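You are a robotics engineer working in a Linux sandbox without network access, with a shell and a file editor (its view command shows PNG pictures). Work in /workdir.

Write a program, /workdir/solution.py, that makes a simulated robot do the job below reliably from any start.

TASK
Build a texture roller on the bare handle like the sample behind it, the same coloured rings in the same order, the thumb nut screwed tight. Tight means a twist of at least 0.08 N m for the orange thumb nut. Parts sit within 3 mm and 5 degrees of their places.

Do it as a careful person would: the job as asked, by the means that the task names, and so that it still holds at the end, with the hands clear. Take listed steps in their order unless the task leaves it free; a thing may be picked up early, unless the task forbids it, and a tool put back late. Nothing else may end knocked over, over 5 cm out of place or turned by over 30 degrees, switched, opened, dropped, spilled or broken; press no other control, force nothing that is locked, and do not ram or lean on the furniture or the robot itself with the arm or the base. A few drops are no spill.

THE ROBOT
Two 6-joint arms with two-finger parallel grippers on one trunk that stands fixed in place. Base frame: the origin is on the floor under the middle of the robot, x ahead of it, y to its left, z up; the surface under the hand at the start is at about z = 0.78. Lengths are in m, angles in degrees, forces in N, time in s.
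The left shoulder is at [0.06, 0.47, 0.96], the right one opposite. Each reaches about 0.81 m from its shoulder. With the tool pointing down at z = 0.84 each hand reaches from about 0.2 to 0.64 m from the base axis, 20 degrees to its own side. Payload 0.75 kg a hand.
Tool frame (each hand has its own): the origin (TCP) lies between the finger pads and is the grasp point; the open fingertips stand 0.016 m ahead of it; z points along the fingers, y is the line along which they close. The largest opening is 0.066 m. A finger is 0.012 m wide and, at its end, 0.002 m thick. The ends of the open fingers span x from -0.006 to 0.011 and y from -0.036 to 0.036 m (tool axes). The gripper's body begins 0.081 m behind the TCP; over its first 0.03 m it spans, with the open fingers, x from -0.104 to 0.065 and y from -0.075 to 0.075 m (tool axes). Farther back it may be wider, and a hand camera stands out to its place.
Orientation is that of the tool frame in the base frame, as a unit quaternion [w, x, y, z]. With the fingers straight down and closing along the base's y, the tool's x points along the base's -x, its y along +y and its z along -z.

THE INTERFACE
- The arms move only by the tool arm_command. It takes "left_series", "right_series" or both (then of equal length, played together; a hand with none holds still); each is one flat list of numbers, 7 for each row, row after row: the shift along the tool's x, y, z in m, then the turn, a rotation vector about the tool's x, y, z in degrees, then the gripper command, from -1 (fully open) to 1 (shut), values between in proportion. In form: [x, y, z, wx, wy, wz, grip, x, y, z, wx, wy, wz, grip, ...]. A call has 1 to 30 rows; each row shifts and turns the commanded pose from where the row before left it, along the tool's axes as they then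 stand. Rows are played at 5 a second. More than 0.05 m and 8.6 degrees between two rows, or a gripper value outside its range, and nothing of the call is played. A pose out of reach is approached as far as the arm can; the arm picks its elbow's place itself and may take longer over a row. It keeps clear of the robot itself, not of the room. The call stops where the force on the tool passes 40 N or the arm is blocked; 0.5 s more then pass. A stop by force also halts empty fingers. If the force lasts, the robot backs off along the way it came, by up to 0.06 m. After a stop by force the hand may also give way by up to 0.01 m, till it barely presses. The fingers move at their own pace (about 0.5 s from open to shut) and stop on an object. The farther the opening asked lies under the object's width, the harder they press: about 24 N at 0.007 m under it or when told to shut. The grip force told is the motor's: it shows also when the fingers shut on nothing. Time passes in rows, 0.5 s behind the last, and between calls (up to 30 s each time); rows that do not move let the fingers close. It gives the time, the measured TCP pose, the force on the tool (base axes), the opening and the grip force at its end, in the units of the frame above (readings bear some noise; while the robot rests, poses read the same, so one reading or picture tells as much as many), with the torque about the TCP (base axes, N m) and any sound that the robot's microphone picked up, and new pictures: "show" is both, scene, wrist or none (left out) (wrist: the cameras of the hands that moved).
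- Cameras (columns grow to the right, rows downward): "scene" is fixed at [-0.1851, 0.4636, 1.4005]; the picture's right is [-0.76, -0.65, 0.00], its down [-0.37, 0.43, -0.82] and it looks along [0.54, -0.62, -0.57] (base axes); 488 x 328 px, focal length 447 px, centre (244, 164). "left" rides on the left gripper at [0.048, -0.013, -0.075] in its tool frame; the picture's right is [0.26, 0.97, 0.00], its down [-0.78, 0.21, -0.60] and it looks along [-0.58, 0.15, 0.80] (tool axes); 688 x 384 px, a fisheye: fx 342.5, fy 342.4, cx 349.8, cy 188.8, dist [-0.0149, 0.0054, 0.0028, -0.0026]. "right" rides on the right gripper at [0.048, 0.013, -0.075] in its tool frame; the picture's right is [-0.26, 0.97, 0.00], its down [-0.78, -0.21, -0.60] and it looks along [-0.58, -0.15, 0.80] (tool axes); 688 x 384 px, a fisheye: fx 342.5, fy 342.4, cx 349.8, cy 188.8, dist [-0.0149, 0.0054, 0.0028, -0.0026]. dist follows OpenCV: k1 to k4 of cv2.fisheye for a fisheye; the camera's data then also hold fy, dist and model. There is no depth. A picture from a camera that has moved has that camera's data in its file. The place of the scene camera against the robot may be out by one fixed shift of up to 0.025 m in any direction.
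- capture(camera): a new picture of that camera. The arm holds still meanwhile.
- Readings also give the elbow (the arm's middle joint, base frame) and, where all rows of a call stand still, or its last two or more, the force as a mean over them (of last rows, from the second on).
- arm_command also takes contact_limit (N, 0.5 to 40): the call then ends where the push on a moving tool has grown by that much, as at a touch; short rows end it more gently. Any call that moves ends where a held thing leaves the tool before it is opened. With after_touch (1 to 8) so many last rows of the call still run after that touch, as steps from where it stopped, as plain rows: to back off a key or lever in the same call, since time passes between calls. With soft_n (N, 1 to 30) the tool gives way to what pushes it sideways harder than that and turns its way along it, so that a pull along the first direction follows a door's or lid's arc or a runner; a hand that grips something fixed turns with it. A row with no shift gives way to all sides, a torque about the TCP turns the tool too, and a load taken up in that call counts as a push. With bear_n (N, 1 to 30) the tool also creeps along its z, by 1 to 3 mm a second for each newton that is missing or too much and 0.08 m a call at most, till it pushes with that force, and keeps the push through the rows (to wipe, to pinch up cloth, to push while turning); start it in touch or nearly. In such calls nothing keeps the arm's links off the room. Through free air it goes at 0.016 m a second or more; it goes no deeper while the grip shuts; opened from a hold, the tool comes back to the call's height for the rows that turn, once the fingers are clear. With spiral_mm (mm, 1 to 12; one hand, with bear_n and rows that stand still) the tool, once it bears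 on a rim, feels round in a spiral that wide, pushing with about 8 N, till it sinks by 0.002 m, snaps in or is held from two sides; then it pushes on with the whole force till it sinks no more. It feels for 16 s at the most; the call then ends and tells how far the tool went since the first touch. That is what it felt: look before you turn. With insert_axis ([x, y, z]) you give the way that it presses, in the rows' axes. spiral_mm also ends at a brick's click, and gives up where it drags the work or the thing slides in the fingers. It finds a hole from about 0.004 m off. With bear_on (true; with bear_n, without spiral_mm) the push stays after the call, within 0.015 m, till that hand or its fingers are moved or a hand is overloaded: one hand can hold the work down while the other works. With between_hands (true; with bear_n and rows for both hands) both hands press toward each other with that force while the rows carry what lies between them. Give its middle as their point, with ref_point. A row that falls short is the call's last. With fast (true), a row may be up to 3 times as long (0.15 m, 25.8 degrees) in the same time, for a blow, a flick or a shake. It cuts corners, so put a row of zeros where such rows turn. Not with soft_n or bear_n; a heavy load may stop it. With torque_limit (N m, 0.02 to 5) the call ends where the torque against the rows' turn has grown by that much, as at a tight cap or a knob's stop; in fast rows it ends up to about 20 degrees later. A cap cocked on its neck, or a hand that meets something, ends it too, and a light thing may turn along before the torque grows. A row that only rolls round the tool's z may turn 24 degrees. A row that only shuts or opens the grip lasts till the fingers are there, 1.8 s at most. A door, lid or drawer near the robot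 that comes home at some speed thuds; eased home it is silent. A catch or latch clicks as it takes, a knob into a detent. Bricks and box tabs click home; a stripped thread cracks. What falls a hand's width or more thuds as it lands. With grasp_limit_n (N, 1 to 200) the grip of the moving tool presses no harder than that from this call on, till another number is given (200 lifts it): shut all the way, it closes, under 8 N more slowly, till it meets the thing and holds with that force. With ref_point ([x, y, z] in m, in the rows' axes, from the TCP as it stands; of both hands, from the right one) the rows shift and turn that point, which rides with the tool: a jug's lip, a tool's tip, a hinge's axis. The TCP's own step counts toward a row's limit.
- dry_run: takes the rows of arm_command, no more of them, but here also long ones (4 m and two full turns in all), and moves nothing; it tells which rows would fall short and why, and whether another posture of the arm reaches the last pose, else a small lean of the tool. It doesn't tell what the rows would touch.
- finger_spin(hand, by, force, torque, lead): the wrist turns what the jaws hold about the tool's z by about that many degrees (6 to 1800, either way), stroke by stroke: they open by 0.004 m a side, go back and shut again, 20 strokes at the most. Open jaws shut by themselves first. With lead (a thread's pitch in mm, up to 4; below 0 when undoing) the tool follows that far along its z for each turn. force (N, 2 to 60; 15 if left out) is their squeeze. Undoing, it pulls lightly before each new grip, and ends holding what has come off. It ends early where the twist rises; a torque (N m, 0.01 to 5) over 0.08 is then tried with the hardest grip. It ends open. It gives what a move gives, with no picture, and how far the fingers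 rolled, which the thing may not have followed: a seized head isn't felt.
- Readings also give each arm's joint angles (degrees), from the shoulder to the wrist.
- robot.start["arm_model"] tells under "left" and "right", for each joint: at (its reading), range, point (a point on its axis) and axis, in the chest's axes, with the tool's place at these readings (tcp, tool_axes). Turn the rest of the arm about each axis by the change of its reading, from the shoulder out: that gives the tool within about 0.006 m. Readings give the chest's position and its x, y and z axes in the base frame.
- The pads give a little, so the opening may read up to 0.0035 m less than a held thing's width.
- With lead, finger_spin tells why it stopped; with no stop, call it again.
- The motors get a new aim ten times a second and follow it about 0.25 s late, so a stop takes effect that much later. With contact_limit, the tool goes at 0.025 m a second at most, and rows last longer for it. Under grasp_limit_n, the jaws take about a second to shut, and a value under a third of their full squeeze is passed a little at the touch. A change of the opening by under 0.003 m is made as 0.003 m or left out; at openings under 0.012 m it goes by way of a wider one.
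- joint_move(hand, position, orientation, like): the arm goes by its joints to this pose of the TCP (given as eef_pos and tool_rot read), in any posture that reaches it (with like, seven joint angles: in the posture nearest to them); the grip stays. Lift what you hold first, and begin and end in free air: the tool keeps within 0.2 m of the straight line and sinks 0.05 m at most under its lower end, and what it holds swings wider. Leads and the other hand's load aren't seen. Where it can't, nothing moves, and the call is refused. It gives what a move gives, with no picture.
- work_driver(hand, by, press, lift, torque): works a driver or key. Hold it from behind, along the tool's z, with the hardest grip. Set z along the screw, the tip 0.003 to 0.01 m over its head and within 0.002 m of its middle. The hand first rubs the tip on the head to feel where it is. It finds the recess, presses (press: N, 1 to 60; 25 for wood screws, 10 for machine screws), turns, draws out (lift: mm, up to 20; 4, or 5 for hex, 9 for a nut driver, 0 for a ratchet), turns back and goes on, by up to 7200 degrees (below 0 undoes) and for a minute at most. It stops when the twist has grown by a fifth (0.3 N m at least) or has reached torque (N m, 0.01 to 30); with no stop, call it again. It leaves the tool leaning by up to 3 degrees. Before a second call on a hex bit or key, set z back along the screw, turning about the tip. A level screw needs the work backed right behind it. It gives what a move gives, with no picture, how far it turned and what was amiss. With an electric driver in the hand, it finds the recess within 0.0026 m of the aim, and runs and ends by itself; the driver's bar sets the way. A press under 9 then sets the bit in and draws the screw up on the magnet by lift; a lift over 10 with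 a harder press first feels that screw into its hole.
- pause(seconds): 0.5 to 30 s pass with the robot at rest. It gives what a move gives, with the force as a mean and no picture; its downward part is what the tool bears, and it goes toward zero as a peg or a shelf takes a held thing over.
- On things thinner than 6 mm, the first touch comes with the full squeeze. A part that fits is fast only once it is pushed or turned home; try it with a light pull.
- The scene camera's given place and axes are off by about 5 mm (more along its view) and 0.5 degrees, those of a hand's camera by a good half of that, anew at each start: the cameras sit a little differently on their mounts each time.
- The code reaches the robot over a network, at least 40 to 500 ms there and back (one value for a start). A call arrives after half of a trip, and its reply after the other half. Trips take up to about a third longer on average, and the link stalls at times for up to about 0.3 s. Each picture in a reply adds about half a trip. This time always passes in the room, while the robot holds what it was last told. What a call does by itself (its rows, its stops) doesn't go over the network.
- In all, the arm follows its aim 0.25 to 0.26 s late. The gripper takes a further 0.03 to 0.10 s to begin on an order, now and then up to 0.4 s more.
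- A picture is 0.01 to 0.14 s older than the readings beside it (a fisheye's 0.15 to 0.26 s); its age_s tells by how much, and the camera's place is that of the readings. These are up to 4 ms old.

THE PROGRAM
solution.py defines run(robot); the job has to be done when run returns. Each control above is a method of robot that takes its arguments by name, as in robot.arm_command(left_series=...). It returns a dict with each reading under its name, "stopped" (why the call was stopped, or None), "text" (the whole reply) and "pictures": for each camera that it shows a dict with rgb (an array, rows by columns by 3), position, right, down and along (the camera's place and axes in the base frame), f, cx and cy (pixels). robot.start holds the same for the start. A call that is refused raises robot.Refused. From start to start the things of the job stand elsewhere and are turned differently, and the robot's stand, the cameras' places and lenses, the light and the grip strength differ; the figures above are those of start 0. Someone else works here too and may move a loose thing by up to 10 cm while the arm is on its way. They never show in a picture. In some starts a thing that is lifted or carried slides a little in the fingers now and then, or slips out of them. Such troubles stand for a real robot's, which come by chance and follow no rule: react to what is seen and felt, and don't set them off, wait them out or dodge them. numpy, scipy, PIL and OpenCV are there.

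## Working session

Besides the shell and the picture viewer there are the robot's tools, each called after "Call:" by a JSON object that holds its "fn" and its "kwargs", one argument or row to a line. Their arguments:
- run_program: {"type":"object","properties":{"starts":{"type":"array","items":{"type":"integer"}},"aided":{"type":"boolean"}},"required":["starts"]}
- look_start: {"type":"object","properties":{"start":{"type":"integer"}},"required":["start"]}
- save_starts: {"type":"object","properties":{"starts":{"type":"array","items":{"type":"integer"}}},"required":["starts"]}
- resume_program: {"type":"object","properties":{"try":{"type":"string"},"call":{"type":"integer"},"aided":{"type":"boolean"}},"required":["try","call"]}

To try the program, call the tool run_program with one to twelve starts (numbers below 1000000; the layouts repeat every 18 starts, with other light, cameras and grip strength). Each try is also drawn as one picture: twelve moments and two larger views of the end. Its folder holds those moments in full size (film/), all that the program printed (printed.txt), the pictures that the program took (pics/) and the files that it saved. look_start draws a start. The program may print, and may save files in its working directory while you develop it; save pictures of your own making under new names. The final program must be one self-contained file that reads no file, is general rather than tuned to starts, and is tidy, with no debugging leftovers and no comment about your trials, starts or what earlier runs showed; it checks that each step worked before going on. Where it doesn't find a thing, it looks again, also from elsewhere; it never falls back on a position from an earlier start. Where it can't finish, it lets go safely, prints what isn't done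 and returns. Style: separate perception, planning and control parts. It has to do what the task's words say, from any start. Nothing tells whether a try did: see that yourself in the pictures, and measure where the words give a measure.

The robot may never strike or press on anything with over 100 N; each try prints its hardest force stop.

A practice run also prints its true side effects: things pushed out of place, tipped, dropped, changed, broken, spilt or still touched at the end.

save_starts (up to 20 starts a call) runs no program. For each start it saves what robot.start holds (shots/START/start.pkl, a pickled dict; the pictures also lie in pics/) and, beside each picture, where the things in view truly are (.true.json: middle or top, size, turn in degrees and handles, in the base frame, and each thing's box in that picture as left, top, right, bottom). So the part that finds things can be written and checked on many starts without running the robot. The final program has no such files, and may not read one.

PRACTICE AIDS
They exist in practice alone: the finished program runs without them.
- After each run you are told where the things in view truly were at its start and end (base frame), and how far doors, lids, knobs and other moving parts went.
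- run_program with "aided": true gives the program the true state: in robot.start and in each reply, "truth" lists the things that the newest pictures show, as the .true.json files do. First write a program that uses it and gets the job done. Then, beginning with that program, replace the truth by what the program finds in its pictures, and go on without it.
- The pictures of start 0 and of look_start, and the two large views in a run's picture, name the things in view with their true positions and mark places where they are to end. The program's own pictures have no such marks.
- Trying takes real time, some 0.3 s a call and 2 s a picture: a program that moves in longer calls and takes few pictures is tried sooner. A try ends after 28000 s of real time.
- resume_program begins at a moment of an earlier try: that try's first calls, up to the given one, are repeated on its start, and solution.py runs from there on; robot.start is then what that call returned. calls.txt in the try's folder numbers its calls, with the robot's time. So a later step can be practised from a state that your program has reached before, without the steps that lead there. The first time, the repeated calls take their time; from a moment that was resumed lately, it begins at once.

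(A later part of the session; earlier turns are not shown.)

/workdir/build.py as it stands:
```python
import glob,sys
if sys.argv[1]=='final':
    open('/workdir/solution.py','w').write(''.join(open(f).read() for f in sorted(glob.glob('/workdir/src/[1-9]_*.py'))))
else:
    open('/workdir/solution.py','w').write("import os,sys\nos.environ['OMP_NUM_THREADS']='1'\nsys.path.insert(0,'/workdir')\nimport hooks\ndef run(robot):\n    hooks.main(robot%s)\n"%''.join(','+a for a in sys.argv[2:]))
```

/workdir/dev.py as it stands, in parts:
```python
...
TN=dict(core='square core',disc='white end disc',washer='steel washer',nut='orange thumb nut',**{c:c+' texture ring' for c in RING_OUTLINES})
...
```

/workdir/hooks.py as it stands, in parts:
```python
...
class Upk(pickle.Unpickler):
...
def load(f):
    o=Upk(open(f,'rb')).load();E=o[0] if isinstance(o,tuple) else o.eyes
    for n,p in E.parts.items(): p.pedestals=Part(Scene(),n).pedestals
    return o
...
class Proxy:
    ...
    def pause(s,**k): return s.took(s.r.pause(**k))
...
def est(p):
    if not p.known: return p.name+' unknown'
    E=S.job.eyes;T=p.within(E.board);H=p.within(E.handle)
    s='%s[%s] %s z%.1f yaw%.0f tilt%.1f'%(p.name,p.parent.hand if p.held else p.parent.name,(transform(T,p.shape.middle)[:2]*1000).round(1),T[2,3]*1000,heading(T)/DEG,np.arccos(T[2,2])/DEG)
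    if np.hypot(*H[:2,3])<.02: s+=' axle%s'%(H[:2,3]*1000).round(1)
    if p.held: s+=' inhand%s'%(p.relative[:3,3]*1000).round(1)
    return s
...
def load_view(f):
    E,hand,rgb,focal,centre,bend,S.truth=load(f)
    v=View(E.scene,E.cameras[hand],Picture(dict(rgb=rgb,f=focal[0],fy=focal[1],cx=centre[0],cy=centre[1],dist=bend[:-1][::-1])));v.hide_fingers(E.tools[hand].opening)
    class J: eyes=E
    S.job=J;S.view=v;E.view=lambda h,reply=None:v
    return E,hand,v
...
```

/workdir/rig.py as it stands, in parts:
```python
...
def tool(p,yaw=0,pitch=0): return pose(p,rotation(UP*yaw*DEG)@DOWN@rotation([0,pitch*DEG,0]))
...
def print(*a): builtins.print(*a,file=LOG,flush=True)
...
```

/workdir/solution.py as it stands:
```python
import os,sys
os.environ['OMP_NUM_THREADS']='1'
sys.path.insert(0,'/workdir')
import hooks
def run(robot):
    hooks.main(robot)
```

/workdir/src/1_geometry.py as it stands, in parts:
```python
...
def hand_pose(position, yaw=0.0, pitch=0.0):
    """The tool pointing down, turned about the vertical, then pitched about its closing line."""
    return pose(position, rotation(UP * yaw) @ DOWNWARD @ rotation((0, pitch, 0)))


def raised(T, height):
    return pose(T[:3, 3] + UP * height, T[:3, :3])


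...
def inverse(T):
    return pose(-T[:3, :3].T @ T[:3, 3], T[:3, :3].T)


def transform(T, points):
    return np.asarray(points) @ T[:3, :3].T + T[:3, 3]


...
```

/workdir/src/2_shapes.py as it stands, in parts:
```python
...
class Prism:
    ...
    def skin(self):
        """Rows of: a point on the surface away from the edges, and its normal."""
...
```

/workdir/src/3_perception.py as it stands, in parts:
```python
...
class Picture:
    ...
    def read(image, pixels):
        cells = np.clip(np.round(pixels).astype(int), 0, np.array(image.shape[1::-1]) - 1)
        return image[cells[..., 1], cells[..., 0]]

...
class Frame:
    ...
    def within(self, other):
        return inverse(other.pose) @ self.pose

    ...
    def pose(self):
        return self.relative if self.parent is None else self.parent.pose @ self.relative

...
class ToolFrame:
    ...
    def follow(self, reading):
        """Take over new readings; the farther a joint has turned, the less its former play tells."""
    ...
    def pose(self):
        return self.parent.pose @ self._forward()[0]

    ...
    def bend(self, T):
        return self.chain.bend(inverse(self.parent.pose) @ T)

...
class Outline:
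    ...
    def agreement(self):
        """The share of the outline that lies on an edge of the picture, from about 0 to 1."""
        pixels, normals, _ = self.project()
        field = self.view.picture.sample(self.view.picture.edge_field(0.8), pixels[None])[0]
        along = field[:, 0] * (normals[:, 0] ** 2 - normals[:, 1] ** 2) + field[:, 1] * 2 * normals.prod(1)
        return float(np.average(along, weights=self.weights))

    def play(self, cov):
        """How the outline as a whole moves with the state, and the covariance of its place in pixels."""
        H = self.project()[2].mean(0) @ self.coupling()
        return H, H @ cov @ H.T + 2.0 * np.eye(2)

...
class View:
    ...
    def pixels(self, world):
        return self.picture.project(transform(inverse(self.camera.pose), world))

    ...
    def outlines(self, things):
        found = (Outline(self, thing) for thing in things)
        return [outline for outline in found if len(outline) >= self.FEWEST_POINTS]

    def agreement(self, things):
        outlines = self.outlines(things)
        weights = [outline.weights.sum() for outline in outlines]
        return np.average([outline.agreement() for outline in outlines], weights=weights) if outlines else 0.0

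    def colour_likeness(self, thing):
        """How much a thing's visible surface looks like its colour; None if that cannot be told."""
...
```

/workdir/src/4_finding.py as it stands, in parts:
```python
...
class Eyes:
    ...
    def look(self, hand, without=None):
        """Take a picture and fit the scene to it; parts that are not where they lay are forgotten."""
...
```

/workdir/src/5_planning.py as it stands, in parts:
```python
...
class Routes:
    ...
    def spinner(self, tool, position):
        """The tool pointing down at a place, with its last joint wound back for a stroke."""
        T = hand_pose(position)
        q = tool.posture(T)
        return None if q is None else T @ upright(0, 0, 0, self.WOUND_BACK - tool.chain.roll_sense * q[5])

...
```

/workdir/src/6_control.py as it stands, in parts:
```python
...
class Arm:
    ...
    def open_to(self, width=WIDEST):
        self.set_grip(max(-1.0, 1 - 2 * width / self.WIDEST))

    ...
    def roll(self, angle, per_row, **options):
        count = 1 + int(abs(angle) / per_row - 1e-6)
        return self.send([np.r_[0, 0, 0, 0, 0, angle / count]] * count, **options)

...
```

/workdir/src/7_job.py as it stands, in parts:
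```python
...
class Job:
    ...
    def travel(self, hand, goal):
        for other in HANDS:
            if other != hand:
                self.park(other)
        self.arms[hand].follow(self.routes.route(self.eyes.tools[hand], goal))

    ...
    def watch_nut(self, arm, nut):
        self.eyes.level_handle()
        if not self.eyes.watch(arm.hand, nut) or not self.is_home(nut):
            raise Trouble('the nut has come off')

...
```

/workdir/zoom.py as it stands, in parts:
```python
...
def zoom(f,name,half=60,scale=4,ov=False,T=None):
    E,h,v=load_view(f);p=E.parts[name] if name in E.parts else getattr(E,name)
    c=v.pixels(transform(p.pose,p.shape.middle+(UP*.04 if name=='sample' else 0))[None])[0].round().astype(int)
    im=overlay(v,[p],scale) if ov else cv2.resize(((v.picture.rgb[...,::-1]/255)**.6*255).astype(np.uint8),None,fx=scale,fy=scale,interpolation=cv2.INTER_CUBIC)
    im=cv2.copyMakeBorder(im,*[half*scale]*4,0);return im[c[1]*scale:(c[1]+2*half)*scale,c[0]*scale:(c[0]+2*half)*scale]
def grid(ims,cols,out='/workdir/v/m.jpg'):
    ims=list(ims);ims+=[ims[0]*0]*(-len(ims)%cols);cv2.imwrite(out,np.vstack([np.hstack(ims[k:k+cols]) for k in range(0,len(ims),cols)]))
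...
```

```bash
cd /workdir && ./lg 022_start60 258 502 ' (take|deliver|thread_on|mount|stock|travel) ' | cut -c1-175
```

```text
258 settled 1 [-0.4 -1.3 5.2] q[44 21 110 3 53 11]
262 settled 3 [-0.2 0.5 0.4] q[44 23 110 3 50 11]
263 shut 19.0
265 watch True washer[right] [-47.2 41.4] z127.5 yaw76 tilt1.1 axle[2.8 1.5] inhand[3.4 -0 12.2] b0.94 fix0.63 TRUE [-47 41] z[127 130] yaw-13.0 tilt1
269 settled 3 [-0.6 0.1 -1.1] q[60 43 52 3 86 -50]
270 watch True washer[right] [-50.7 40.4] z108.2 yaw76 tilt0.3 axle[-0.7 0.5] inhand[3.5 0.1 12 ] b0.78 fix0.63 TRUE [-51 40] z[107 111] yaw-13.0 tilt2
283 settled 13 [0.2 -0.7 -2.1] q[60 44 54 3 83 -50]
284 watch True washer[right] [-49.8 40.8] z93.3 yaw73 tilt23.2 axle[0.1 1.5] inhand[1.5 -0.7 11.8] b0.67 fix0.63 TRUE [-50 40] z[92 96] yaw-13.0 tilt2
284 PRINT Trying again, as the washer has not gone over the axle.
284 PRINT Trying again, as the right hand cannot reach its goal.
284 PRINT Trying again, as the right hand cannot reach its goal.
284 set_aside washer
284 set_down washer [-96 73 4] yaw73 lean23
286 watch True washer[right] [-95.2 74 ] z31.0 yaw73 tilt3.0 inhand[2.6 -0.3 14 ] b0.93 fix0.62 TRUE [-95 73] z[32 36] yaw-13.0 tilt2
301 pick washer
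301 hold 5.6 left [285 47 808] yaw-62 lean10 -> 3.1 handle [0 0 95] yaw45 lean0 tool [330 19 899] yaw-90 lean30
305 watch True washer[board] [-94.6 69.7] z3.8 yaw73 tilt21.3 b0.74 fix-0.03 TRUE [-106 87] z[0 3] yaw-10.0 tilt0
305 hold 6.6 left [285 44 808] yaw-63 lean11 -> 3.1 handle [0 0 95] yaw45 lean0 tool [330 19 899] yaw-90 lean30
307 watch True washer[board] [-94.8 69.4] z3.6 yaw72 tilt18.2 b0.68 fix0.14 TRUE [-106 87] z[0 3] yaw-10.0 tilt0
307 settled 0 [-0.2 0.6 6.7] q[67 30 94 -14 48 7]
312 settled 4 [-0.4 0.5 -0.9] q[67 32 95 -15 46 9]
313 shut 0.0
314 PRINT Trying again, as the fingers missed the washer.
314 pick washer
314 hold 6.0 left [285 42 809] yaw-49 lean12 -> 1.3 handle [0 0 95] yaw60 lean0 tool [329 17 900] yaw-60 lean20
316 watch True washer[board] [-89.6 69.8] z3.7 yaw71 tilt16.5 b0.77 fix0.01 TRUE [-97 89] z[0 3] yaw7.0 tilt0
316 hold 7.4 left [290 45 807] yaw-79 lean14 -> 3.4 handle [0 0 95] yaw60 lean0 tool [330 19 898] yaw-90 lean30
318 watch True washer[board] [-87.3 70.4] z3.4 yaw72 tilt14.2 b0.79 fix0.02 TRUE [-97 89] z[0 3] yaw7.0 tilt0
318 hold 5.3 left [292 46 807] yaw-79 lean16 -> 3.2 handle [0 0 95] yaw60 lean0 tool [330 19 898] yaw-90 lean30
320 watch True washer[board] [-86.5 69.8] z2.7 yaw72 tilt11.4 b0.76 fix0.07 TRUE [-97 89] z[0 3] yaw7.0 tilt0
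320 settled 0 [-0.7 0.2 9.1] q[63 27 101 -2 37 -21]
322 settled 1 [-0.1 0.2 0.7] q[63 30 101 -1 35 -21]
323 shut 18.2
324 STOP stopped in row 3 (left hand): the held thing left the tool; the commanded pose is now the measured one
324 PRINT Trying again, as the left arm was stopped: stopped in row 3 (left hand): the held thing left the tool; the commanded pose is now the measured one.
324 search washer
327 find True washer[board] [-85.3 66.2] z0.1 yaw0 tilt0.0 TRUE [-96 87] z[0 3] yaw13.0 tilt0
327 confirm washer
331 watch True washer[board] [-84.3 66.3] z0.0 yaw0 tilt0.0 b0.96 fix-0.05 TRUE [-96 87] z[0 3] yaw13.0 tilt0
331 pick washer
331 hold 5.2 left [297 41 806] yaw-30 lean10 -> 0.5 handle [0 0 95] yaw-45 lean0 tool [330 14 901] yaw-75 lean10
335 watch True washer[board] [-85.2 67 ] z0.1 yaw0 tilt0.0 b0.97 fix0.02 TRUE [-96 87] z[0 3] yaw13.0 tilt0
335 hold 4.8 left [296 42 806] yaw-30 lean10 -> 0.5 handle [0 0 95] yaw-45 lean0 tool [330 14 901] yaw-75 lean10
337 watch True washer[board] [-84.6 66.6] z-0.1 yaw-0 tilt0.2 b0.92 fix-0.05 TRUE [-96 87] z[0 3] yaw13.0 tilt0
339 settled 2 [-1.2 0.1 3.4] q[66 33 92 -12 49 37]
344 settled 4 [-0.7 -0.6 0.7] q[66 34 92 -12 48 38]
345 shut 18.5
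347 watch True washer[left] [-48.8 37.1] z127.8 yaw-45 tilt0.5 axle[1.2 -2.7] inhand[3.8 0.2 18.6] b0.98 fix-0.04 TRUE [-61 58] z[129 132] yaw-30.0 tilt1
349 settled 1 [0.3 0.1 0.2] q[61 31 74 -2 67 -17]
350 watch True washer[left] [-49.9 40.2] z109.7 yaw-45 tilt0.5 axle[0.1 0.3] inhand[4 0.1 18.1] b0.87 fix0.00 TRUE [-62 61] z[111 114] yaw-30.0 tilt0
358 settled 8 [-0 0.2 -0.9] q[61 32 76 -2 64 -18]
359 watch True washer[left] [-50.1 40.2] z94.4 yaw-44 tilt0.5 axle[-0.1 0.4] inhand[4.1 0.1 17.9] b0.92 fix-0.01 TRUE [-62 60] z[95 98] yaw-30.0 tilt1
362 watch False washer unknown b0.00 fix-0.03 TRUE [-21 166] z[-3 23] yaw-171.0 tilt113
362 search washer
365 find False washer unknown TRUE [-21 166] z[-3 23] yaw-171.0 tilt113
368 find False washer unknown TRUE [-21 166] z[-3 23] yaw-171.0 tilt113
371 find False washer unknown TRUE [-21 166] z[-3 23] yaw-171.0 tilt113
374 find True washer[board] [143.7 -311.5] z-8.9 yaw0 tilt0.0 TRUE [-21 166] z[-3 23] yaw-171.0 tilt113
374 confirm washer
376 watch False washer unknown b0.00 fix0.40 TRUE [-21 166] z[-3 23] yaw-171.0 tilt113
378 find False washer unknown TRUE [-21 166] z[-3 23] yaw-171.0 tilt113
380 find True washer[board] [65.3 -243.5] z-0.0 yaw-0 tilt0.0 TRUE [-21 166] z[-3 23] yaw-171.0 tilt113
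380 confirm washer
382 watch True washer[board] [62.4 -243.9] z-0.0 yaw-0 tilt0.0 b0.69 fix0.20 TRUE [-21 166] z[-3 23] yaw-171.0 tilt113
382 pick washer
382 hold 2.2 right [443 -272 804] yaw-45 lean0 -> 0.6 handle [0 0 95] yaw30 lean0 tool [335 15 899] yaw-15 lean0
385 watch True washer[board] [63.1 -248.2] z0.1 yaw-0 tilt0.0 b0.53 fix-0.00 TRUE [-21 166] z[-3 23] yaw-171.0 tilt113
385 hold 2.1 right [444 -277 804] yaw-46 lean0 -> 0.6 handle [0 0 95] yaw30 lean0 tool [335 14 899] yaw-15 lean0
387 watch False washer unknown b0.00 fix-0.01 TRUE [-21 166] z[-3 23] yaw-171.0 tilt113
387 PRINT Trying again, as the washer has moved.
387 search washer
390 find False washer unknown TRUE [-21 166] z[-3 23] yaw-171.0 tilt113
392 find True washer[board] [65.5 -243 ] z-0.0 yaw-0 tilt0.0 TRUE [-21 166] z[-3 23] yaw-171.0 tilt113
392 confirm washer
394 watch True washer[board] [64.2 -244.7] z-0.0 yaw-0 tilt0.0 b0.52 fix0.23 TRUE [-21 166] z[-3 23] yaw-171.0 tilt113
394 pick washer
394 hold 2.2 right [447 -273 804] yaw-30 lean0 -> 0.7 handle [0 0 95] yaw15 lean0 tool [335 14 899] yaw-15 lean0
397 watch True washer[board] [62.8 -247.7] z0.2 yaw0 tilt0.0 b0.55 fix0.01 TRUE [-21 166] z[-3 23] yaw-171.0 tilt113
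397 hold 2.0 right [445 -276 804] yaw-30 lean0 -> 0.7 handle [0 0 95] yaw15 lean0 tool [336 14 899] yaw-15 lean0
399 watch True washer[board] [62.9 -248.7] z0.6 yaw0 tilt0.2 b0.60 fix-0.00 TRUE [-21 166] z[-3 23] yaw-171.0 tilt113
401 settled 2 [-0.6 -0.7 2.5] q[25 27 100 3 56 53]
406 settled 4 [0.2 0.1 0.3] q[25 29 100 3 54 53]
407 shut 19.6
408 STOP stopped in row 8 (right hand): the held thing left the tool; the commanded pose is now the measured one
408 PRINT Trying again, as the right arm was stopped: stopped in row 8 (right hand): the held thing left the tool; the commanded pose is now the measured one.
408 search washer
411 find False washer unknown TRUE [-18 166] z[-2 21] yaw179.0 tilt111
413 find True washer[board] [-48.8 -117.2] z0.0 yaw-0 tilt0.0 TRUE [-18 166] z[-2 21] yaw179.0 tilt111
413 confirm washer
415 watch False washer unknown b0.00 fix0.51 TRUE [-18 166] z[-2 21] yaw179.0 tilt111
417 find False washer unknown TRUE [-18 166] z[-2 21] yaw179.0 tilt111
419 find True washer[board] [143.2 -289.2] z-9.0 yaw0 tilt0.0 TRUE [-18 166] z[-2 21] yaw179.0 tilt111
419 confirm washer
421 watch False washer unknown b0.00 fix0.55 TRUE [-18 166] z[-2 21] yaw179.0 tilt111
423 find True washer[board] [10.1 -418 ] z-8.9 yaw0 tilt0.0 TRUE [-18 166] z[-2 21] yaw179.0 tilt111
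423 confirm washer
425 watch False washer unknown b0.00 fix0.35 TRUE [-18 166] z[-2 21] yaw179.0 tilt111
428 find False washer unknown TRUE [-18 166] z[-2 21] yaw179.0 tilt111
431 find False washer unknown TRUE [-18 166] z[-2 21] yaw179.0 tilt111
433 find False washer unknown TRUE [-18 166] z[-2 21] yaw179.0 tilt111
435 find True washer[board] [-32.1 -89.5] z0.0 yaw-0 tilt0.0 TRUE [-18 166] z[-2 21] yaw179.0 tilt111
435 confirm washer
437 watch False washer unknown b0.00 fix0.59 TRUE [-18 166] z[-2 21] yaw179.0 tilt111
439 find True washer[board] [-46.9 -110.4] z0.1 yaw0 tilt0.0 TRUE [-18 166] z[-2 21] yaw179.0 tilt111
439 confirm washer
441 watch True washer[board] [-44.6 -110.4] z0.0 yaw-0 tilt0.0 b0.59 fix0.58 TRUE [-18 166] z[-2 21] yaw179.0 tilt111
441 pick washer
441 hold 4.2 right [337 -140 804] yaw-75 lean0 -> 0.6 handle [0 0 95] yaw60 lean0 tool [336 13 899] yaw-15 lean0
444 watch False washer unknown b0.00 fix0.50 TRUE [-18 166] z[-2 21] yaw179.0 tilt111
444 PRINT Trying again, as the washer is no longer where it was.
444 search washer
447 find True washer[board] [9.3 -428.6] z-8.9 yaw0 tilt0.0 TRUE [-18 166] z[-2 21] yaw179.0 tilt111
447 confirm washer
449 watch False washer unknown b0.00 fix0.34 TRUE [-18 166] z[-2 21] yaw179.0 tilt111
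451 find True washer[board] [144.4 -289.1] z-9.0 yaw0 tilt0.0 TRUE [-18 166] z[-2 21] yaw179.0 tilt111
451 confirm washer
453 watch False washer unknown b0.00 fix0.71 TRUE [-18 166] z[-2 21] yaw179.0 tilt111
455 find True washer[board] [8.4 -425.5] z-8.9 yaw0 tilt0.0 TRUE [-18 166] z[-2 21] yaw179.0 tilt111
455 confirm washer
457 watch False washer unknown b0.00 fix0.67 TRUE [-18 166] z[-2 21] yaw179.0 tilt111
459 find False washer unknown TRUE [-18 166] z[-2 21] yaw179.0 tilt111
461 find False washer unknown TRUE [-18 166] z[-2 21] yaw179.0 tilt111
464 find False washer unknown TRUE [-18 166] z[-2 21] yaw179.0 tilt111
467 find False washer unknown TRUE [-18 166] z[-2 21] yaw179.0 tilt111
469 find True washer[board] [143.9 -288.9] z-9.0 yaw-0 tilt0.0 TRUE [-18 166] z[-2 21] yaw179.0 tilt111
469 confirm washer
471 watch False washer unknown b0.00 fix0.76 TRUE [-18 166] z[-2 21] yaw179.0 tilt111
473 find False washer unknown TRUE [-18 166] z[-2 21] yaw179.0 tilt111
475 find True washer[board] [-31.6 -88.8] z0.0 yaw-0 tilt0.0 TRUE [-18 166] z[-2 21] yaw179.0 tilt111
475 confirm washer
477 watch False washer unknown b0.00 fix0.59 TRUE [-18 166] z[-2 21] yaw179.0 tilt111
479 find False washer unknown TRUE [-18 166] z[-2 21] yaw179.0 tilt111
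482 find False washer unknown TRUE [-18 166] z[-2 21] yaw179.0 tilt111
485 find True washer[board] [4.5 -413.4] z-5.1 yaw0 tilt9.2 TRUE [-18 166] z[-2 21] yaw179.0 tilt111
485 confirm washer
487 watch False washer unknown b0.00 fix0.47 TRUE [-18 166] z[-2 21] yaw179.0 tilt111
489 find False washer unknown TRUE [-18 166] z[-2 21] yaw179.0 tilt111
492 find True washer[board] [195.5 -149.2] z-6.3 yaw0 tilt6.0 TRUE [-18 166] z[-2 21] yaw179.0 tilt111
492 confirm washer
495 watch False washer unknown b0.00 fix0.59 TRUE [-18 166] z[-2 21] yaw179.0 tilt111
497 find False washer unknown TRUE [-18 166] z[-2 21] yaw179.0 tilt111
499 find False washer unknown TRUE [-18 166] z[-2 21] yaw179.0 tilt111
502 find False washer unknown TRUE [-18 166] z[-2 21] yaw179.0 tilt111
502 PRINT Giving up, as the washer is nowhere in sight Not done: put on the washer, put on the nut, tighten the nut.
502 withdraw
```

```bash
cd /workdir && awk '$1>=286 && $1<=301' runs/022_start60/steps.txt | sed -E 's/ +/ /g'; cat zoom.py; cat t16.py; python zoom.py washer 022_start60:270 022_start60:284 022_start60:286; python - <<'E'
import os;print(os.path.getsize('/workdir/v/m.jpg'))
E
```

```text
287 right [-64.1 43. -99.6] lag [ 18. -11.8 1.1] F [1.6, 15.6, 1.1]
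288 right [-11.8 5.6 2.3] lag [ 24. -14.5 0.6] F [1.0, 14.5, 1.6]
289 right [-7.6 4. 3.1] lag [ 27.9 -16.8 -0.1] F [-0.7, 13.1, 2.3]
290 right [-2.5 1.3 3.3] lag [ 28.1 -16.9 -0.5] F [-2.4, 11.4, 2.2]
291 right [-2. 0.9 3.4] lag [ 29.3 -17.5 -2.9] F [-3.5, 8.8, 2.6]
292 right [-1.8 1.4 3.8] lag [ 30.5 -18.6 -5.6] F [-3.9, 9.1, 3.7]
293 right [-1.1 1.6 3.8] lag [ 31. -19.7 -8. ] F [-6.2, 6.7, 6.7]
294 right [-0.8 1.6 3.7] lag [ 31.5 -20.7 -10.5] F [-8.9, 3.2, 7.5]
295 right [-0.8 1.5 3.6] lag [ 31.9 -21.8 -12.9] F [-11.4, -0.9, 9.7]
296 right [0.1 1.7 3.1] lag [ 31.6 -23.1 -14.8] F [-10.5, 0.2, 10.3]
297 right [1.1 3.1 2.7] lag [ 30.6 -25.5 -16.6] F [-9.6, 3.9, 13.4]
298 right [1.2 3.3 2.4] lag [ 29.7 -27.7 -18. ] F [-4.5, 13.9, 12.0]
299 right [1.2 2.9 2.3] lag [ 28.9 -29.6 -19.5] F [-6.6, 10.5, 11.6]
300 right [1. 1.4 2.2] lag [ 28.3 -30.1 -20.8] F [-1.0, 18.3, 12.7]
from hooks import *
import sys
def zoom(f,name,half=60,scale=4,ov=False,T=None):
    E,h,v=load_view(f);p=E.parts[name] if name in E.parts else getattr(E,name)
    c=v.pixels(transform(p.pose,p.shape.middle+(UP*.04 if name=='sample' else 0))[None])[0].round().astype(int)
    im=overlay(v,[p],scale) if ov else cv2.resize(((v.picture.rgb[...,::-1]/255)**.6*255).astype(np.uint8),None,fx=scale,fy=scale,interpolation=cv2.INTER_CUBIC)
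    im=cv2.copyMakeBorder(im,*[half*scale]*4,0);return im[c[1]*scale:(c[1]+2*half)*scale,c[0]*scale:(c[0]+2*half)*scale]
def grid(ims,cols,out='/workdir/v/m.jpg'):
    ims=list(ims);ims+=[ims[0]*0]*(-len(ims)%cols);cv2.imwrite(out,np.vstack([np.hstack(ims[k:k+cols]) for k in range(0,len(ims),cols)]))
if __name__=='__main__':
    grid([zoom(glob.glob('/workdir/runs/%s*/view_%04d_*.pkl'%(a.split(':')[0],int(a.split(':')[1])))[0],sys.argv[1],40,6) for a in sys.argv[2:]],4)
from zoom import *
import sys
g=lambda a:glob.glob('/workdir/runs/%s*/view_%04d_*.pkl'%(a.split(':')[0],int(a.split(':')[1])))[0]
for a in sys.argv[2:]:
    E,h,v=load_view(g(a));p=E.parts[sys.argv[1]];t=time.time();r=E.watch(h,p);print(a,r,est(p),'b%.2f'%(E.belief(v,p) if p.known else 0),tr(p.name),'%.1fs'%(time.time()-t))
80154
```

View /workdir/v/m.jpg

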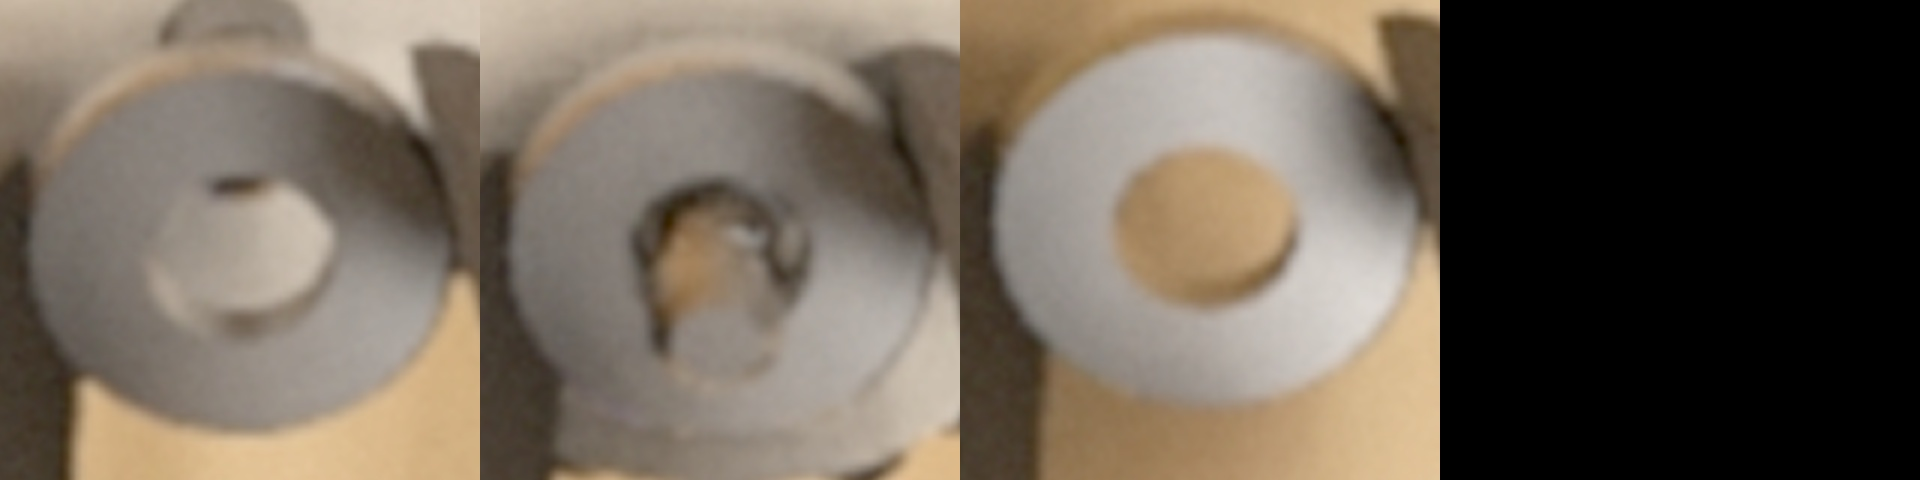

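```bash
cd /workdir && ./lg 022_start59 228 275 ' (take|deliver|thread_on|mount|stock|travel) ' | cut -c1-175; cat > moved.py <<'E'
from hooks import *
import sys
for r in sorted(sum([glob.glob('/workdir/runs/%s*'%a) for a in sys.argv[1:]],[])):
    last={};cur=None;fs=sorted(glob.glob(r+'/view_*.pkl'))
    jobs=sorted((int(f.split('_')[-1][:-4]),f.split('_')[-2]) for f in glob.glob(r+'/job_*.pkl'))
    for f in fs:
        n=int(f.split('_')[-2]);o=Upk(open(f,'rb')).load();E=o[0];T=o[-1]
        for name,p in E.parts.items():
            t=T.get(TN.get(name,name))
            if not t or t['n']!=n: continue
            c=np.array(t['centre']);state='held' if p.held else 'axle' if p.parent is E.handle else 'loose'
            if name in last and state=='loose' and last[name][1]=='loose' and np.linalg.norm(c-last[name][0])>.008:
                print(r[-12:],name,'moved',((c-last[name][0])*1000).round(),'between',last[name][2],n,'job',[j for k,j in jobs if k<=n][-1:])
            last[name]=c,state,n
E
OMP_NUM_THREADS=1 python moved.py 017 020 022; du -sh runs; df -h /workdir | tail -1
```

```text
230 watch True black[handle] [-50.3 40.9] z71.3 yaw-48 tilt0.1 axle[-0.1 0.3] b1.38 fix0.64 TRUE [-50 40] z[71 83] yaw-138.0 tilt0
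230 MOUNTED black[handle] [-50.3 40.9] z71.3 yaw-48 tilt0.1 axle[-0.1 0.3] TRUE [-50 40] z[71 83] yaw-138.0 tilt0 cpu 54
230 pick disc
230 hold 8.1 right [570 -200 812] yaw61 lean30 -> 5.3 handle [0 0 95] yaw-15 lean0 tool [462 71 899] yaw47 lean30
234 watch True disc[board] [50.6 -232 ] z7.7 yaw0 tilt0.2 b0.97 fix0.68 TRUE [50 -232] z[8 13] yaw-90.0 tilt0
234 hold 8.1 right [569 -200 811] yaw62 lean30 -> 5.2 handle [0 0 95] yaw-15 lean0 tool [461 70 899] yaw47 lean30
236 watch True disc[board] [50.6 -231.7] z7.6 yaw0 tilt0.6 b0.75 fix0.65 TRUE [50 -232] z[8 13] yaw-90.0 tilt0
236 settled 0 [0.9 0.6 5.7] q[23 39 81 24 40 -61]
240 settled 3 [-1.3 -0.2 -1.7] q[23 41 82 26 38 -63]
241 shut 34.9
243 watch False disc[right] [-50.7 41.1] z123.0 yaw-14 tilt0.9 axle[-0.4 0.6] inhand[2.8 -0 13.6] b-0.18 fix0.64 TRUE [-51 40] z[122 129] yaw-105.0 tilt3
243 PRINT Trying again, as the disc cannot be seen in the fingers.
250 settled 7 [-0.1 0.4 -1.4] q[55 53 40 -10 58 7]
251 watch False disc[right] [-50 40.9] z107.1 yaw-14 tilt0.2 axle[0.3 0.4] inhand[2.8 -0 13.6] b0.01 fix0.68 TRUE [-51 40] z[107 114] yaw-105.0 tilt2
251 PRINT Trying again, as the disc cannot be seen in the fingers.
251 settled 0 [0.3 0.4 -1.9] q[55 53 40 -10 58 7]
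252 watch False disc[right] [-50 41] z107.0 yaw-14 tilt0.1 axle[0.3 0.6] inhand[2.8 -0 13.6] b-0.00 fix0.67 TRUE [-51 40] z[107 114] yaw-105.0 tilt2
252 PRINT Trying again, as the disc cannot be seen in the fingers.
252 set_aside disc
252 set_down disc [-96 48 0] yaw-30 lean0
254 watch True disc[right] [-94.8 49.7] z35.3 yaw-31 tilt1.9 inhand[2.5 -0.2 12.8] b0.85 fix0.69 TRUE [-96 49] z[35 41] yaw-121.0 tilt2
258 settled 3 [0.2 0 0.6] q[63 57 52 -26 48 38]
259 pick disc
259 hold 3.1 left [422 81 808] yaw1 lean10 -> 0.3 handle [0 0 95] yaw-90 lean0 tool [467 73 903] yaw-58 lean10
263 watch True disc[board] [-96.4 47.9] z-0.6 yaw-29 tilt0.2 b1.01 fix0.56 TRUE [-97 48] z[0 5] yaw-119.0 tilt0
263 hold 3.9 left [421 80 808] yaw2 lean10 -> 0.3 handle [0 0 95] yaw-90 lean0 tool [467 73 904] yaw-58 lean10
265 watch True disc[board] [-96.3 47.9] z-0.6 yaw-30 tilt0.1 b0.98 fix0.67 TRUE [-97 48] z[0 5] yaw-119.0 tilt0
265 settled 0 [-0.2 0.1 6.3] q[52 41 75 -11 55 57]
269 settled 3 [-0.4 0.4 -0.1] q[52 42 75 -12 54 58]
270 shut 34.9
272 watch True disc[left] [-49.4 37.6] z129.4 yaw-90 tilt0.3 axle[0.8 -2.8] inhand[3.3 0.2 17.7] b0.63 fix0.60 TRUE [-50 38] z[130 136] yaw-179.0 tilt0
/022_start60 purple moved [ 11. -18.   0.] between 286 305 job ['washer']
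/022_start60 washer moved [9. 2. 0.] between 307 316 job ['washer']
/022_start60 nut moved [  -2. -144.    0.] between 399 411 job ['washer']
3.3G	runs
/dev/vda        252G  4.9G   77G   7% /
```

```bash
cd /workdir && OMP_NUM_THREADS=1 python - <<'E'
from zoom import *
g=lambda r,n:glob.glob('/workdir/runs/%s*/view_%04d_*.pkl'%(r,n))[0]
ims=[]
for n in (243,251,254):
    ims.append(zoom(g('022_start59',n),'disc',80,3))
for n in (243,251,254):
    ims.append(zoom(g('022_start59',n),'disc',80,3,True))
grid(ims,3)
for n in (243,251):
    E,h,v=load_view(g('022_start59',n));p=E.parts['disc'];E.look(h,without=p);p.put(p.parent,p.relative,E.IN_HAND)
    print(v.colour_likeness(p),v.outlines([p])[0].agreement());v.fit([p]);print(est(p),v.colour_likeness(p),v.outlines([p])[0].agreement())
    px=v.pixels(transform(p.pose,p.shape.skin[:12,:3]));print(v.picture.read(v.picture.balanced,px).round()[::3],v.picture.read(v.picture.soft,px).round()[::3])
E
```

```text
0.20424692 0.44623922519634324
disc[right] [-50.4  41. ] z123.6 yaw-16 tilt2.2 axle[-0.1  0.6] inhand[ 2.3 -0.2 13.2] 0.21751994 0.770808971523587
[[150. 122.  92.]
 [175. 144. 109.]
 [120.  92.  63.]
 [112.  84.  56.]] [[132. 105.  83.]
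 [154. 123.  99.]
 [106.  79.  57.]
 [ 98.  72.  50.]]
0.24152191 0.5095592484044207
disc[right] [-49.7  40.8] z107.7 yaw-16 tilt2.1 axle[0.6 0.4] inhand[ 2.3 -0.2 13.2] 0.2591477 0.7976695040445584
[[147. 122.  93.]
 [169. 143. 110.]
 [117.  91.  62.]
 [107.  83.  57.]] [[143. 114.  91.]
 [165. 133. 107.]
 [114.  84.  61.]
 [105.  77.  55.]]
```

View /workdir/v/m.jpg

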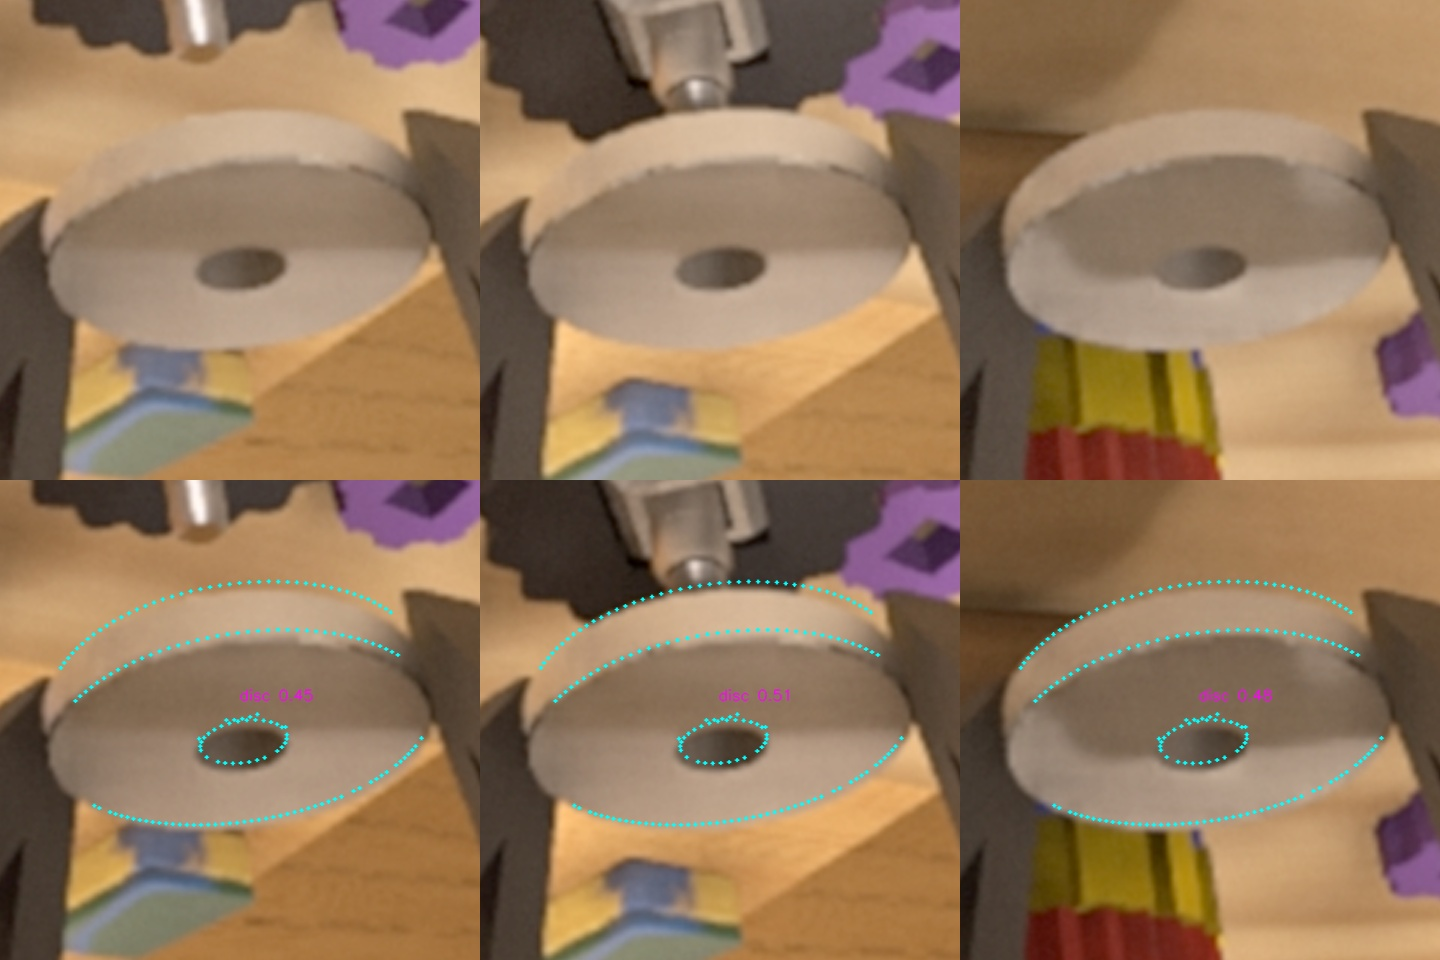

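```bash
cd /workdir && ls runs/022_start53/job_*; cat > probe.py <<'E'
eyes=j.eyes;nut=eyes.parts['nut']
position = transform(nut.pose, UP * 19 * MM)
arm = max(j.arms.values(), key=lambda each: each.tool.bend(hand_pose(position)))
goal = j.routes.spinner(arm.tool, position)
arm.open_to(nut.kind.opening)
j.travel(arm.hand, raised(goal, 30 * MM))
j.watch_nut(arm, nut)
def st(tag):
    log('ST',tag,'roll%.0f'%(arm.rolled/DEG),'at',(arm.tool.within(eyes.handle)[:3,3]*1000).round(1) if hasattr(arm.tool,'within') else ((inverse(eyes.handle.pose)@arm.tool.pose)[:3,3]*1000).round(1),'lag',((arm.command-arm.tool.read_pose)[:3,3]*1000).round(1),'F',S.last[arm.hand+'_force'])
st('start')
for dz in (0,10,-10):
    arm.play([raised(arm.command,dz*MM)]);st('moved %d'%dz)
    arm.robot.pause(seconds=6);eyes.follow(S.last);st('pause')
    for k in range(5): arm.roll(60*DEG,10*DEG,torque_limit=.06);st('slow')
    for k in range(3): arm.roll(-100*DEG,20*DEG);st('back')
for dx in (4,-8):
    arm.play([pose((dx*MM,dx*MM,0))@arm.command]);st('moved xy %d'%dx)
    for k in range(5): arm.roll(60*DEG,20*DEG);st('fast')
    for k in range(1): arm.roll(-300*DEG,20*DEG);st('back')
E
python build.py dev "state='/workdir/runs/022_start53/job_nut_338.pkl'" "script='probe.py'"
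```

```text
runs/022_start53/job_black_208.pkl
runs/022_start53/job_blue_57.pkl
runs/022_start53/job_core_17.pkl
runs/022_start53/job_disc_238.pkl
runs/022_start53/job_green_176.pkl
runs/022_start53/job_nut_312.pkl
runs/022_start53/job_nut_338.pkl
runs/022_start53/job_red_145.pkl
runs/022_start53/job_washer_279.pkl
runs/022_start53/job_yellow_91.pkl
```

Call:
{"fn": "resume_program", "kwargs": {
  "try": "022_start53",
  "call": 338,
  "aided": true
}}

```text
start 53: the program ran to its end; ended at 678 s after 48 calls; force stops 0; side effects: none; picture: runs/023_start53/film.png
truly, at the start (base frame, m): square core middle [0.487, -0.005, 0.822], turned -91.0 degrees; blue texture ring middle [0.468, 0.203, 0.795], turned -90.0 degrees; yellow texture ring middle [0.546, 0.123, 0.795], turned -90.0 degrees; red texture ring middle [0.39, 0.203, 0.795], turned -90.0 degrees; green texture ring middle [0.39, 0.123, 0.795], turned -90.0 degrees; black texture ring middle [0.546, 0.203, 0.795], turned -90.0 degrees; white end disc middle [0.518, -0.257, 0.799], turned -90.0 degrees; steel washer middle [0.423, -0.193, 0.798], turned -90.0 degrees; orange thumb nut middle [0.496, -0.345, 0.787], turned -7.0 degrees; purple texture ring middle [0.468, 0.123, 0.795], turned -90.0 degrees; bare roller handle middle [0.418, -0.053, 0.84], turned -90.0 degrees; roller board middle [0.468, -0.025, 0.79], turned -90.0 degrees; sample roller middle [0.546, -0.049, 0.842], turned -90.0 degrees; black marker middle [0.653, -0.298, 0.788], turned -137.0 degrees; ochre paint tube cap middle [0.713, -0.24, 0.799], turned 118.0 degrees; white paper scrap middle [0.704, -0.196, 0.78], its own corners [[0.67, -0.191, 0.78], [0.678, -0.256, 0.78], [0.733, -0.18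, 0.78], [0.733, -0.153, 0.78]], 100% lying open
truly, at the end (base frame, m): blue texture ring middle [0.416, 0.015, 0.818], turned -136.0 degrees; yellow texture ring middle [0.416, 0.015, 0.83], turned -46.0 degrees; red texture ring middle [0.416, 0.014, 0.842], turned -136.0 degrees; green texture ring middle [0.416, 0.015, 0.854], turned -137.0 degrees; black texture ring middle [0.416, 0.015, 0.866], turned -137.0 degrees; white end disc middle [0.416, 0.015, 0.875], turned -60.0 degrees; orange thumb nut middle [0.416, 0.015, 0.894], turned -29.0 degrees; bare roller handle middle [0.416, -0.053, 0.84], turned -90.0 degrees; roller board middle [0.467, -0.026, 0.79], turned -90.0 degrees; sample roller middle [0.545, -0.05, 0.842], turned -90.0 degrees; purple texture ring middle [0.467, 0.122, 0.795], turned -90.0 degrees; black ink pad lid middle [0.693, -0.124, 0.794], turned -138.0 degrees; black ink pad middle [0.693, -0.124, 0.787], turned -138.0 degrees; white paper scrap middle [0.704, -0.196, 0.78], its own corners [[0.67, -0.191, 0.78], [0.678, -0.256, 0.78], [0.733, -0.18, 0.78], [0.733, -0.153, 0.78]], 100% lying open; sponge middle [0.74, 0.185, 0.796]; punch button middle [0.762, -0.157, 0.808], slid to -0.0 (shut 0.0, open 0.004)
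truly, parts that move: punch button slides from 0 (shut) to 4 (open) mm: -0 at the start, -0 to -0 on the way, -0 at the end
386 end cpu 1
```

```bash
cd /workdir && grep ' ST ' runs/023_start53/log.txt | sed -E 's/ +/ /g; s/\[ /[/g' | cut -d' ' -f3,5-
```

```text
580 start roll-150 at [2.2 1.8 148.8] lag [-2.5 -1.7 -0.8] F [-10.9, 14.6, -4.3]
583 moved 0 roll-150 at [2.3 1.6 148.9] lag [-2.6 -1.5 -0.9] F [-9.8, 12.2, -2.9]
590 pause roll-150 at [2.3 1.3 148.7] lag [-2.6 -1.3 -0.7] F [-5.9, 9.6, -2.4]
592 slow roll-90 at [2.2 1. 150. ] lag [-2.5 -0.9 -2.2] F [-11.1, 14.5, -2.6]
594 slow roll-30 at [1.3 1.5 146.1] lag [-1.6 -1.4 1.6] F [4.5, -6.3, 2.5]
596 slow roll30 at [2.2 1.5 147.1] lag [-2.5 -1.4 0.6] F [4.6, -6.3, 2.8]
598 slow roll90 at [2.1 1.5 147.1] lag [-2.4 -1.4 0.6] F [-6.1, 7.7, -2.7]
600 slow roll150 at [2.5 0.5 148.2] lag [-2.8 -0.4 -0.4] F [1.7, -2.2, 1.4]
602 back roll51 at [2.3 0.8 148.6] lag [-2.6 -0.7 -0.8] F [-0.6, 2.1, 0.5]
604 back roll-50 at [1.6 1.2 145.8] lag [-1.9 -1.1 2. ] F [0.2, -0.7, 1.1]
606 back roll-150 at [1.6 1.5 145.1] lag [-2. -1.3 2.7] F [-0.4, -0.1, -1.1]
607 moved 10 roll-150 at [1.5 1.5 155.6] lag [-1.9 -1.3 2.2] F [-9.1, 11.3, -3.7]
614 pause roll-150 at [1.7 1.1 156. ] lag [-2.1 -1. 1.7] F [-5.8, 8.0, -2.0]
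616 slow roll-90 at [1.7 1.5 157.8] lag [-2.1 -1.4 -0. ] F [-5.1, 7.1, -1.7]
618 slow roll-30 at [2. 1. 158.5] lag [-2.4 -0.9 -0.7] F [-5.4, 5.7, -0.8]
620 slow roll30 at [2. 1.4 155.5] lag [-2.3 -1.4 2.2] F [-0.8, 0.6, -0.4]
622 slow roll90 at [1.7 1.3 156.7] lag [-2. -1.3 1. ] F [-8.7, 11.1, -3.6]
624 slow roll150 at [1.8 1.3 158.2] lag [-2.1 -1.3 -0.4] F [-9.7, 12.9, -3.5]
626 back roll50 at [2.1 0.4 158.2] lag [-2.5 -0.3 -0.4] F [0.6, -0.9, 0.8]
628 back roll-49 at [2.2 1.3 156.5] lag [-2.5 -1.3 1.3] F [3.0, -3.7, 3.1]
629 back roll-149 at [1.5 1.2 154.3] lag [-1.9 -1.1 3.5] F [0.2, -0.5, -0.7]
630 moved -10 roll-150 at [2.1 0.1 146.6] lag [-2.3 -0.1 1.1] F [5.8, -6.2, 3.9]
637 pause roll-150 at [2.1 0.4 145.7] lag [-2.5 -0.2 2.1] F [4.0, -4.2, 2.3]
639 slow roll-90 at [1.8 0.9 140.6] lag [-2.1 -0.7 7.1] F [-0.2, 1.2, -2.5]
641 slow roll-30 at [2.3 0.8 143.8] lag [-2.6 -0.6 3.9] F [-6.6, 8.7, -3.8]
643 slow roll30 at [2.1 0.8 141.4] lag [-2.3 -0.6 6.3] F [-1.6, 2.4, -2.8]
645 slow roll90 at [2. 1.3 142.3] lag [-2.3 -1.1 5.4] F [-3.7, 4.1, -2.8]
648 slow roll150 at [1.4 1.8 141. ] lag [-1.6 -1.6 6.8] F [0.5, -1.0, -0.9]
649 back roll50 at [2. 1.8 140.7] lag [-2.3 -1.6 7.1] F [9.1, -11.0, 2.4]
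651 back roll-50 at [1.6 1.2 142.8] lag [-1.9 -1. 4.9] F [2.5, -3.8, -0.1]
653 back roll-150 at [1.8 1.3 140.7] lag [-2.1 -1.1 7. ] F [9.6, -12.1, 3.7]
654 moved xy 4 roll-150 at [5.4 4.8 139.7] lag [-1.7 -0.6 8. ] F [8.7, -11.6, 2.2]
656 fast roll-90 at [5.4 5. 138.6] lag [-1.7 -0.8 9.2] F [8.9, -12.1, 1.3]
657 fast roll-30 at [5.1 5.2 138.4] lag [-1.3 -1. 9.4] F [-1.0, 0.1, -1.8]
658 fast roll30 at [5.4 5.4 138.7] lag [-1.6 -1.2 9.1] F [1.0, -1.4, -2.3]
660 fast roll90 at [5.5 5.4 139. ] lag [-1.8 -1.2 8.8] F [10.0, -12.9, 2.3]
661 fast roll150 at [5.6 5.3 139.1] lag [-1.9 -1.1 8.7] F [4.1, -4.3, -0.9]
665 back roll-149 at [5.1 4.8 142.8] lag [-1.4 -0.6 5. ] F [6.8, -8.4, 2.0]
666 moved xy -8 roll-150 at [-3.8 -3.4 144.2] lag [-0.5 -0.5 3.5] F [-7.1, 9.4, -3.0]
668 fast roll-91 at [-3.3 -3.7 146.6] lag [-0.9 -0.2 1.1] F [-3.1, 4.1, -0.4]
670 fast roll-31 at [-2.7 -3.9 148.4] lag [-1.6 0. -0.7] F [3.9, -5.3, 2.9]
671 fast roll29 at [-2.8 -3.5 146. ] lag [-1.5 -0.4 1.7] F [6.1, -7.8, 2.3]
672 fast roll89 at [-3.3 -3. 144.9] lag [-0.9 -0.9 2.8] F [-7.5, 8.6, -3.3]
674 fast roll149 at [-3.2 -2.8 143.3] lag [-1. -1.1 4.4] F [-5.3, 6.8, -2.1]
678 back roll-150 at [-3.1 -3.8 146.6] lag [-1.1 -0.1 1.1] F [-7.0, 8.4, -2.3]
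```

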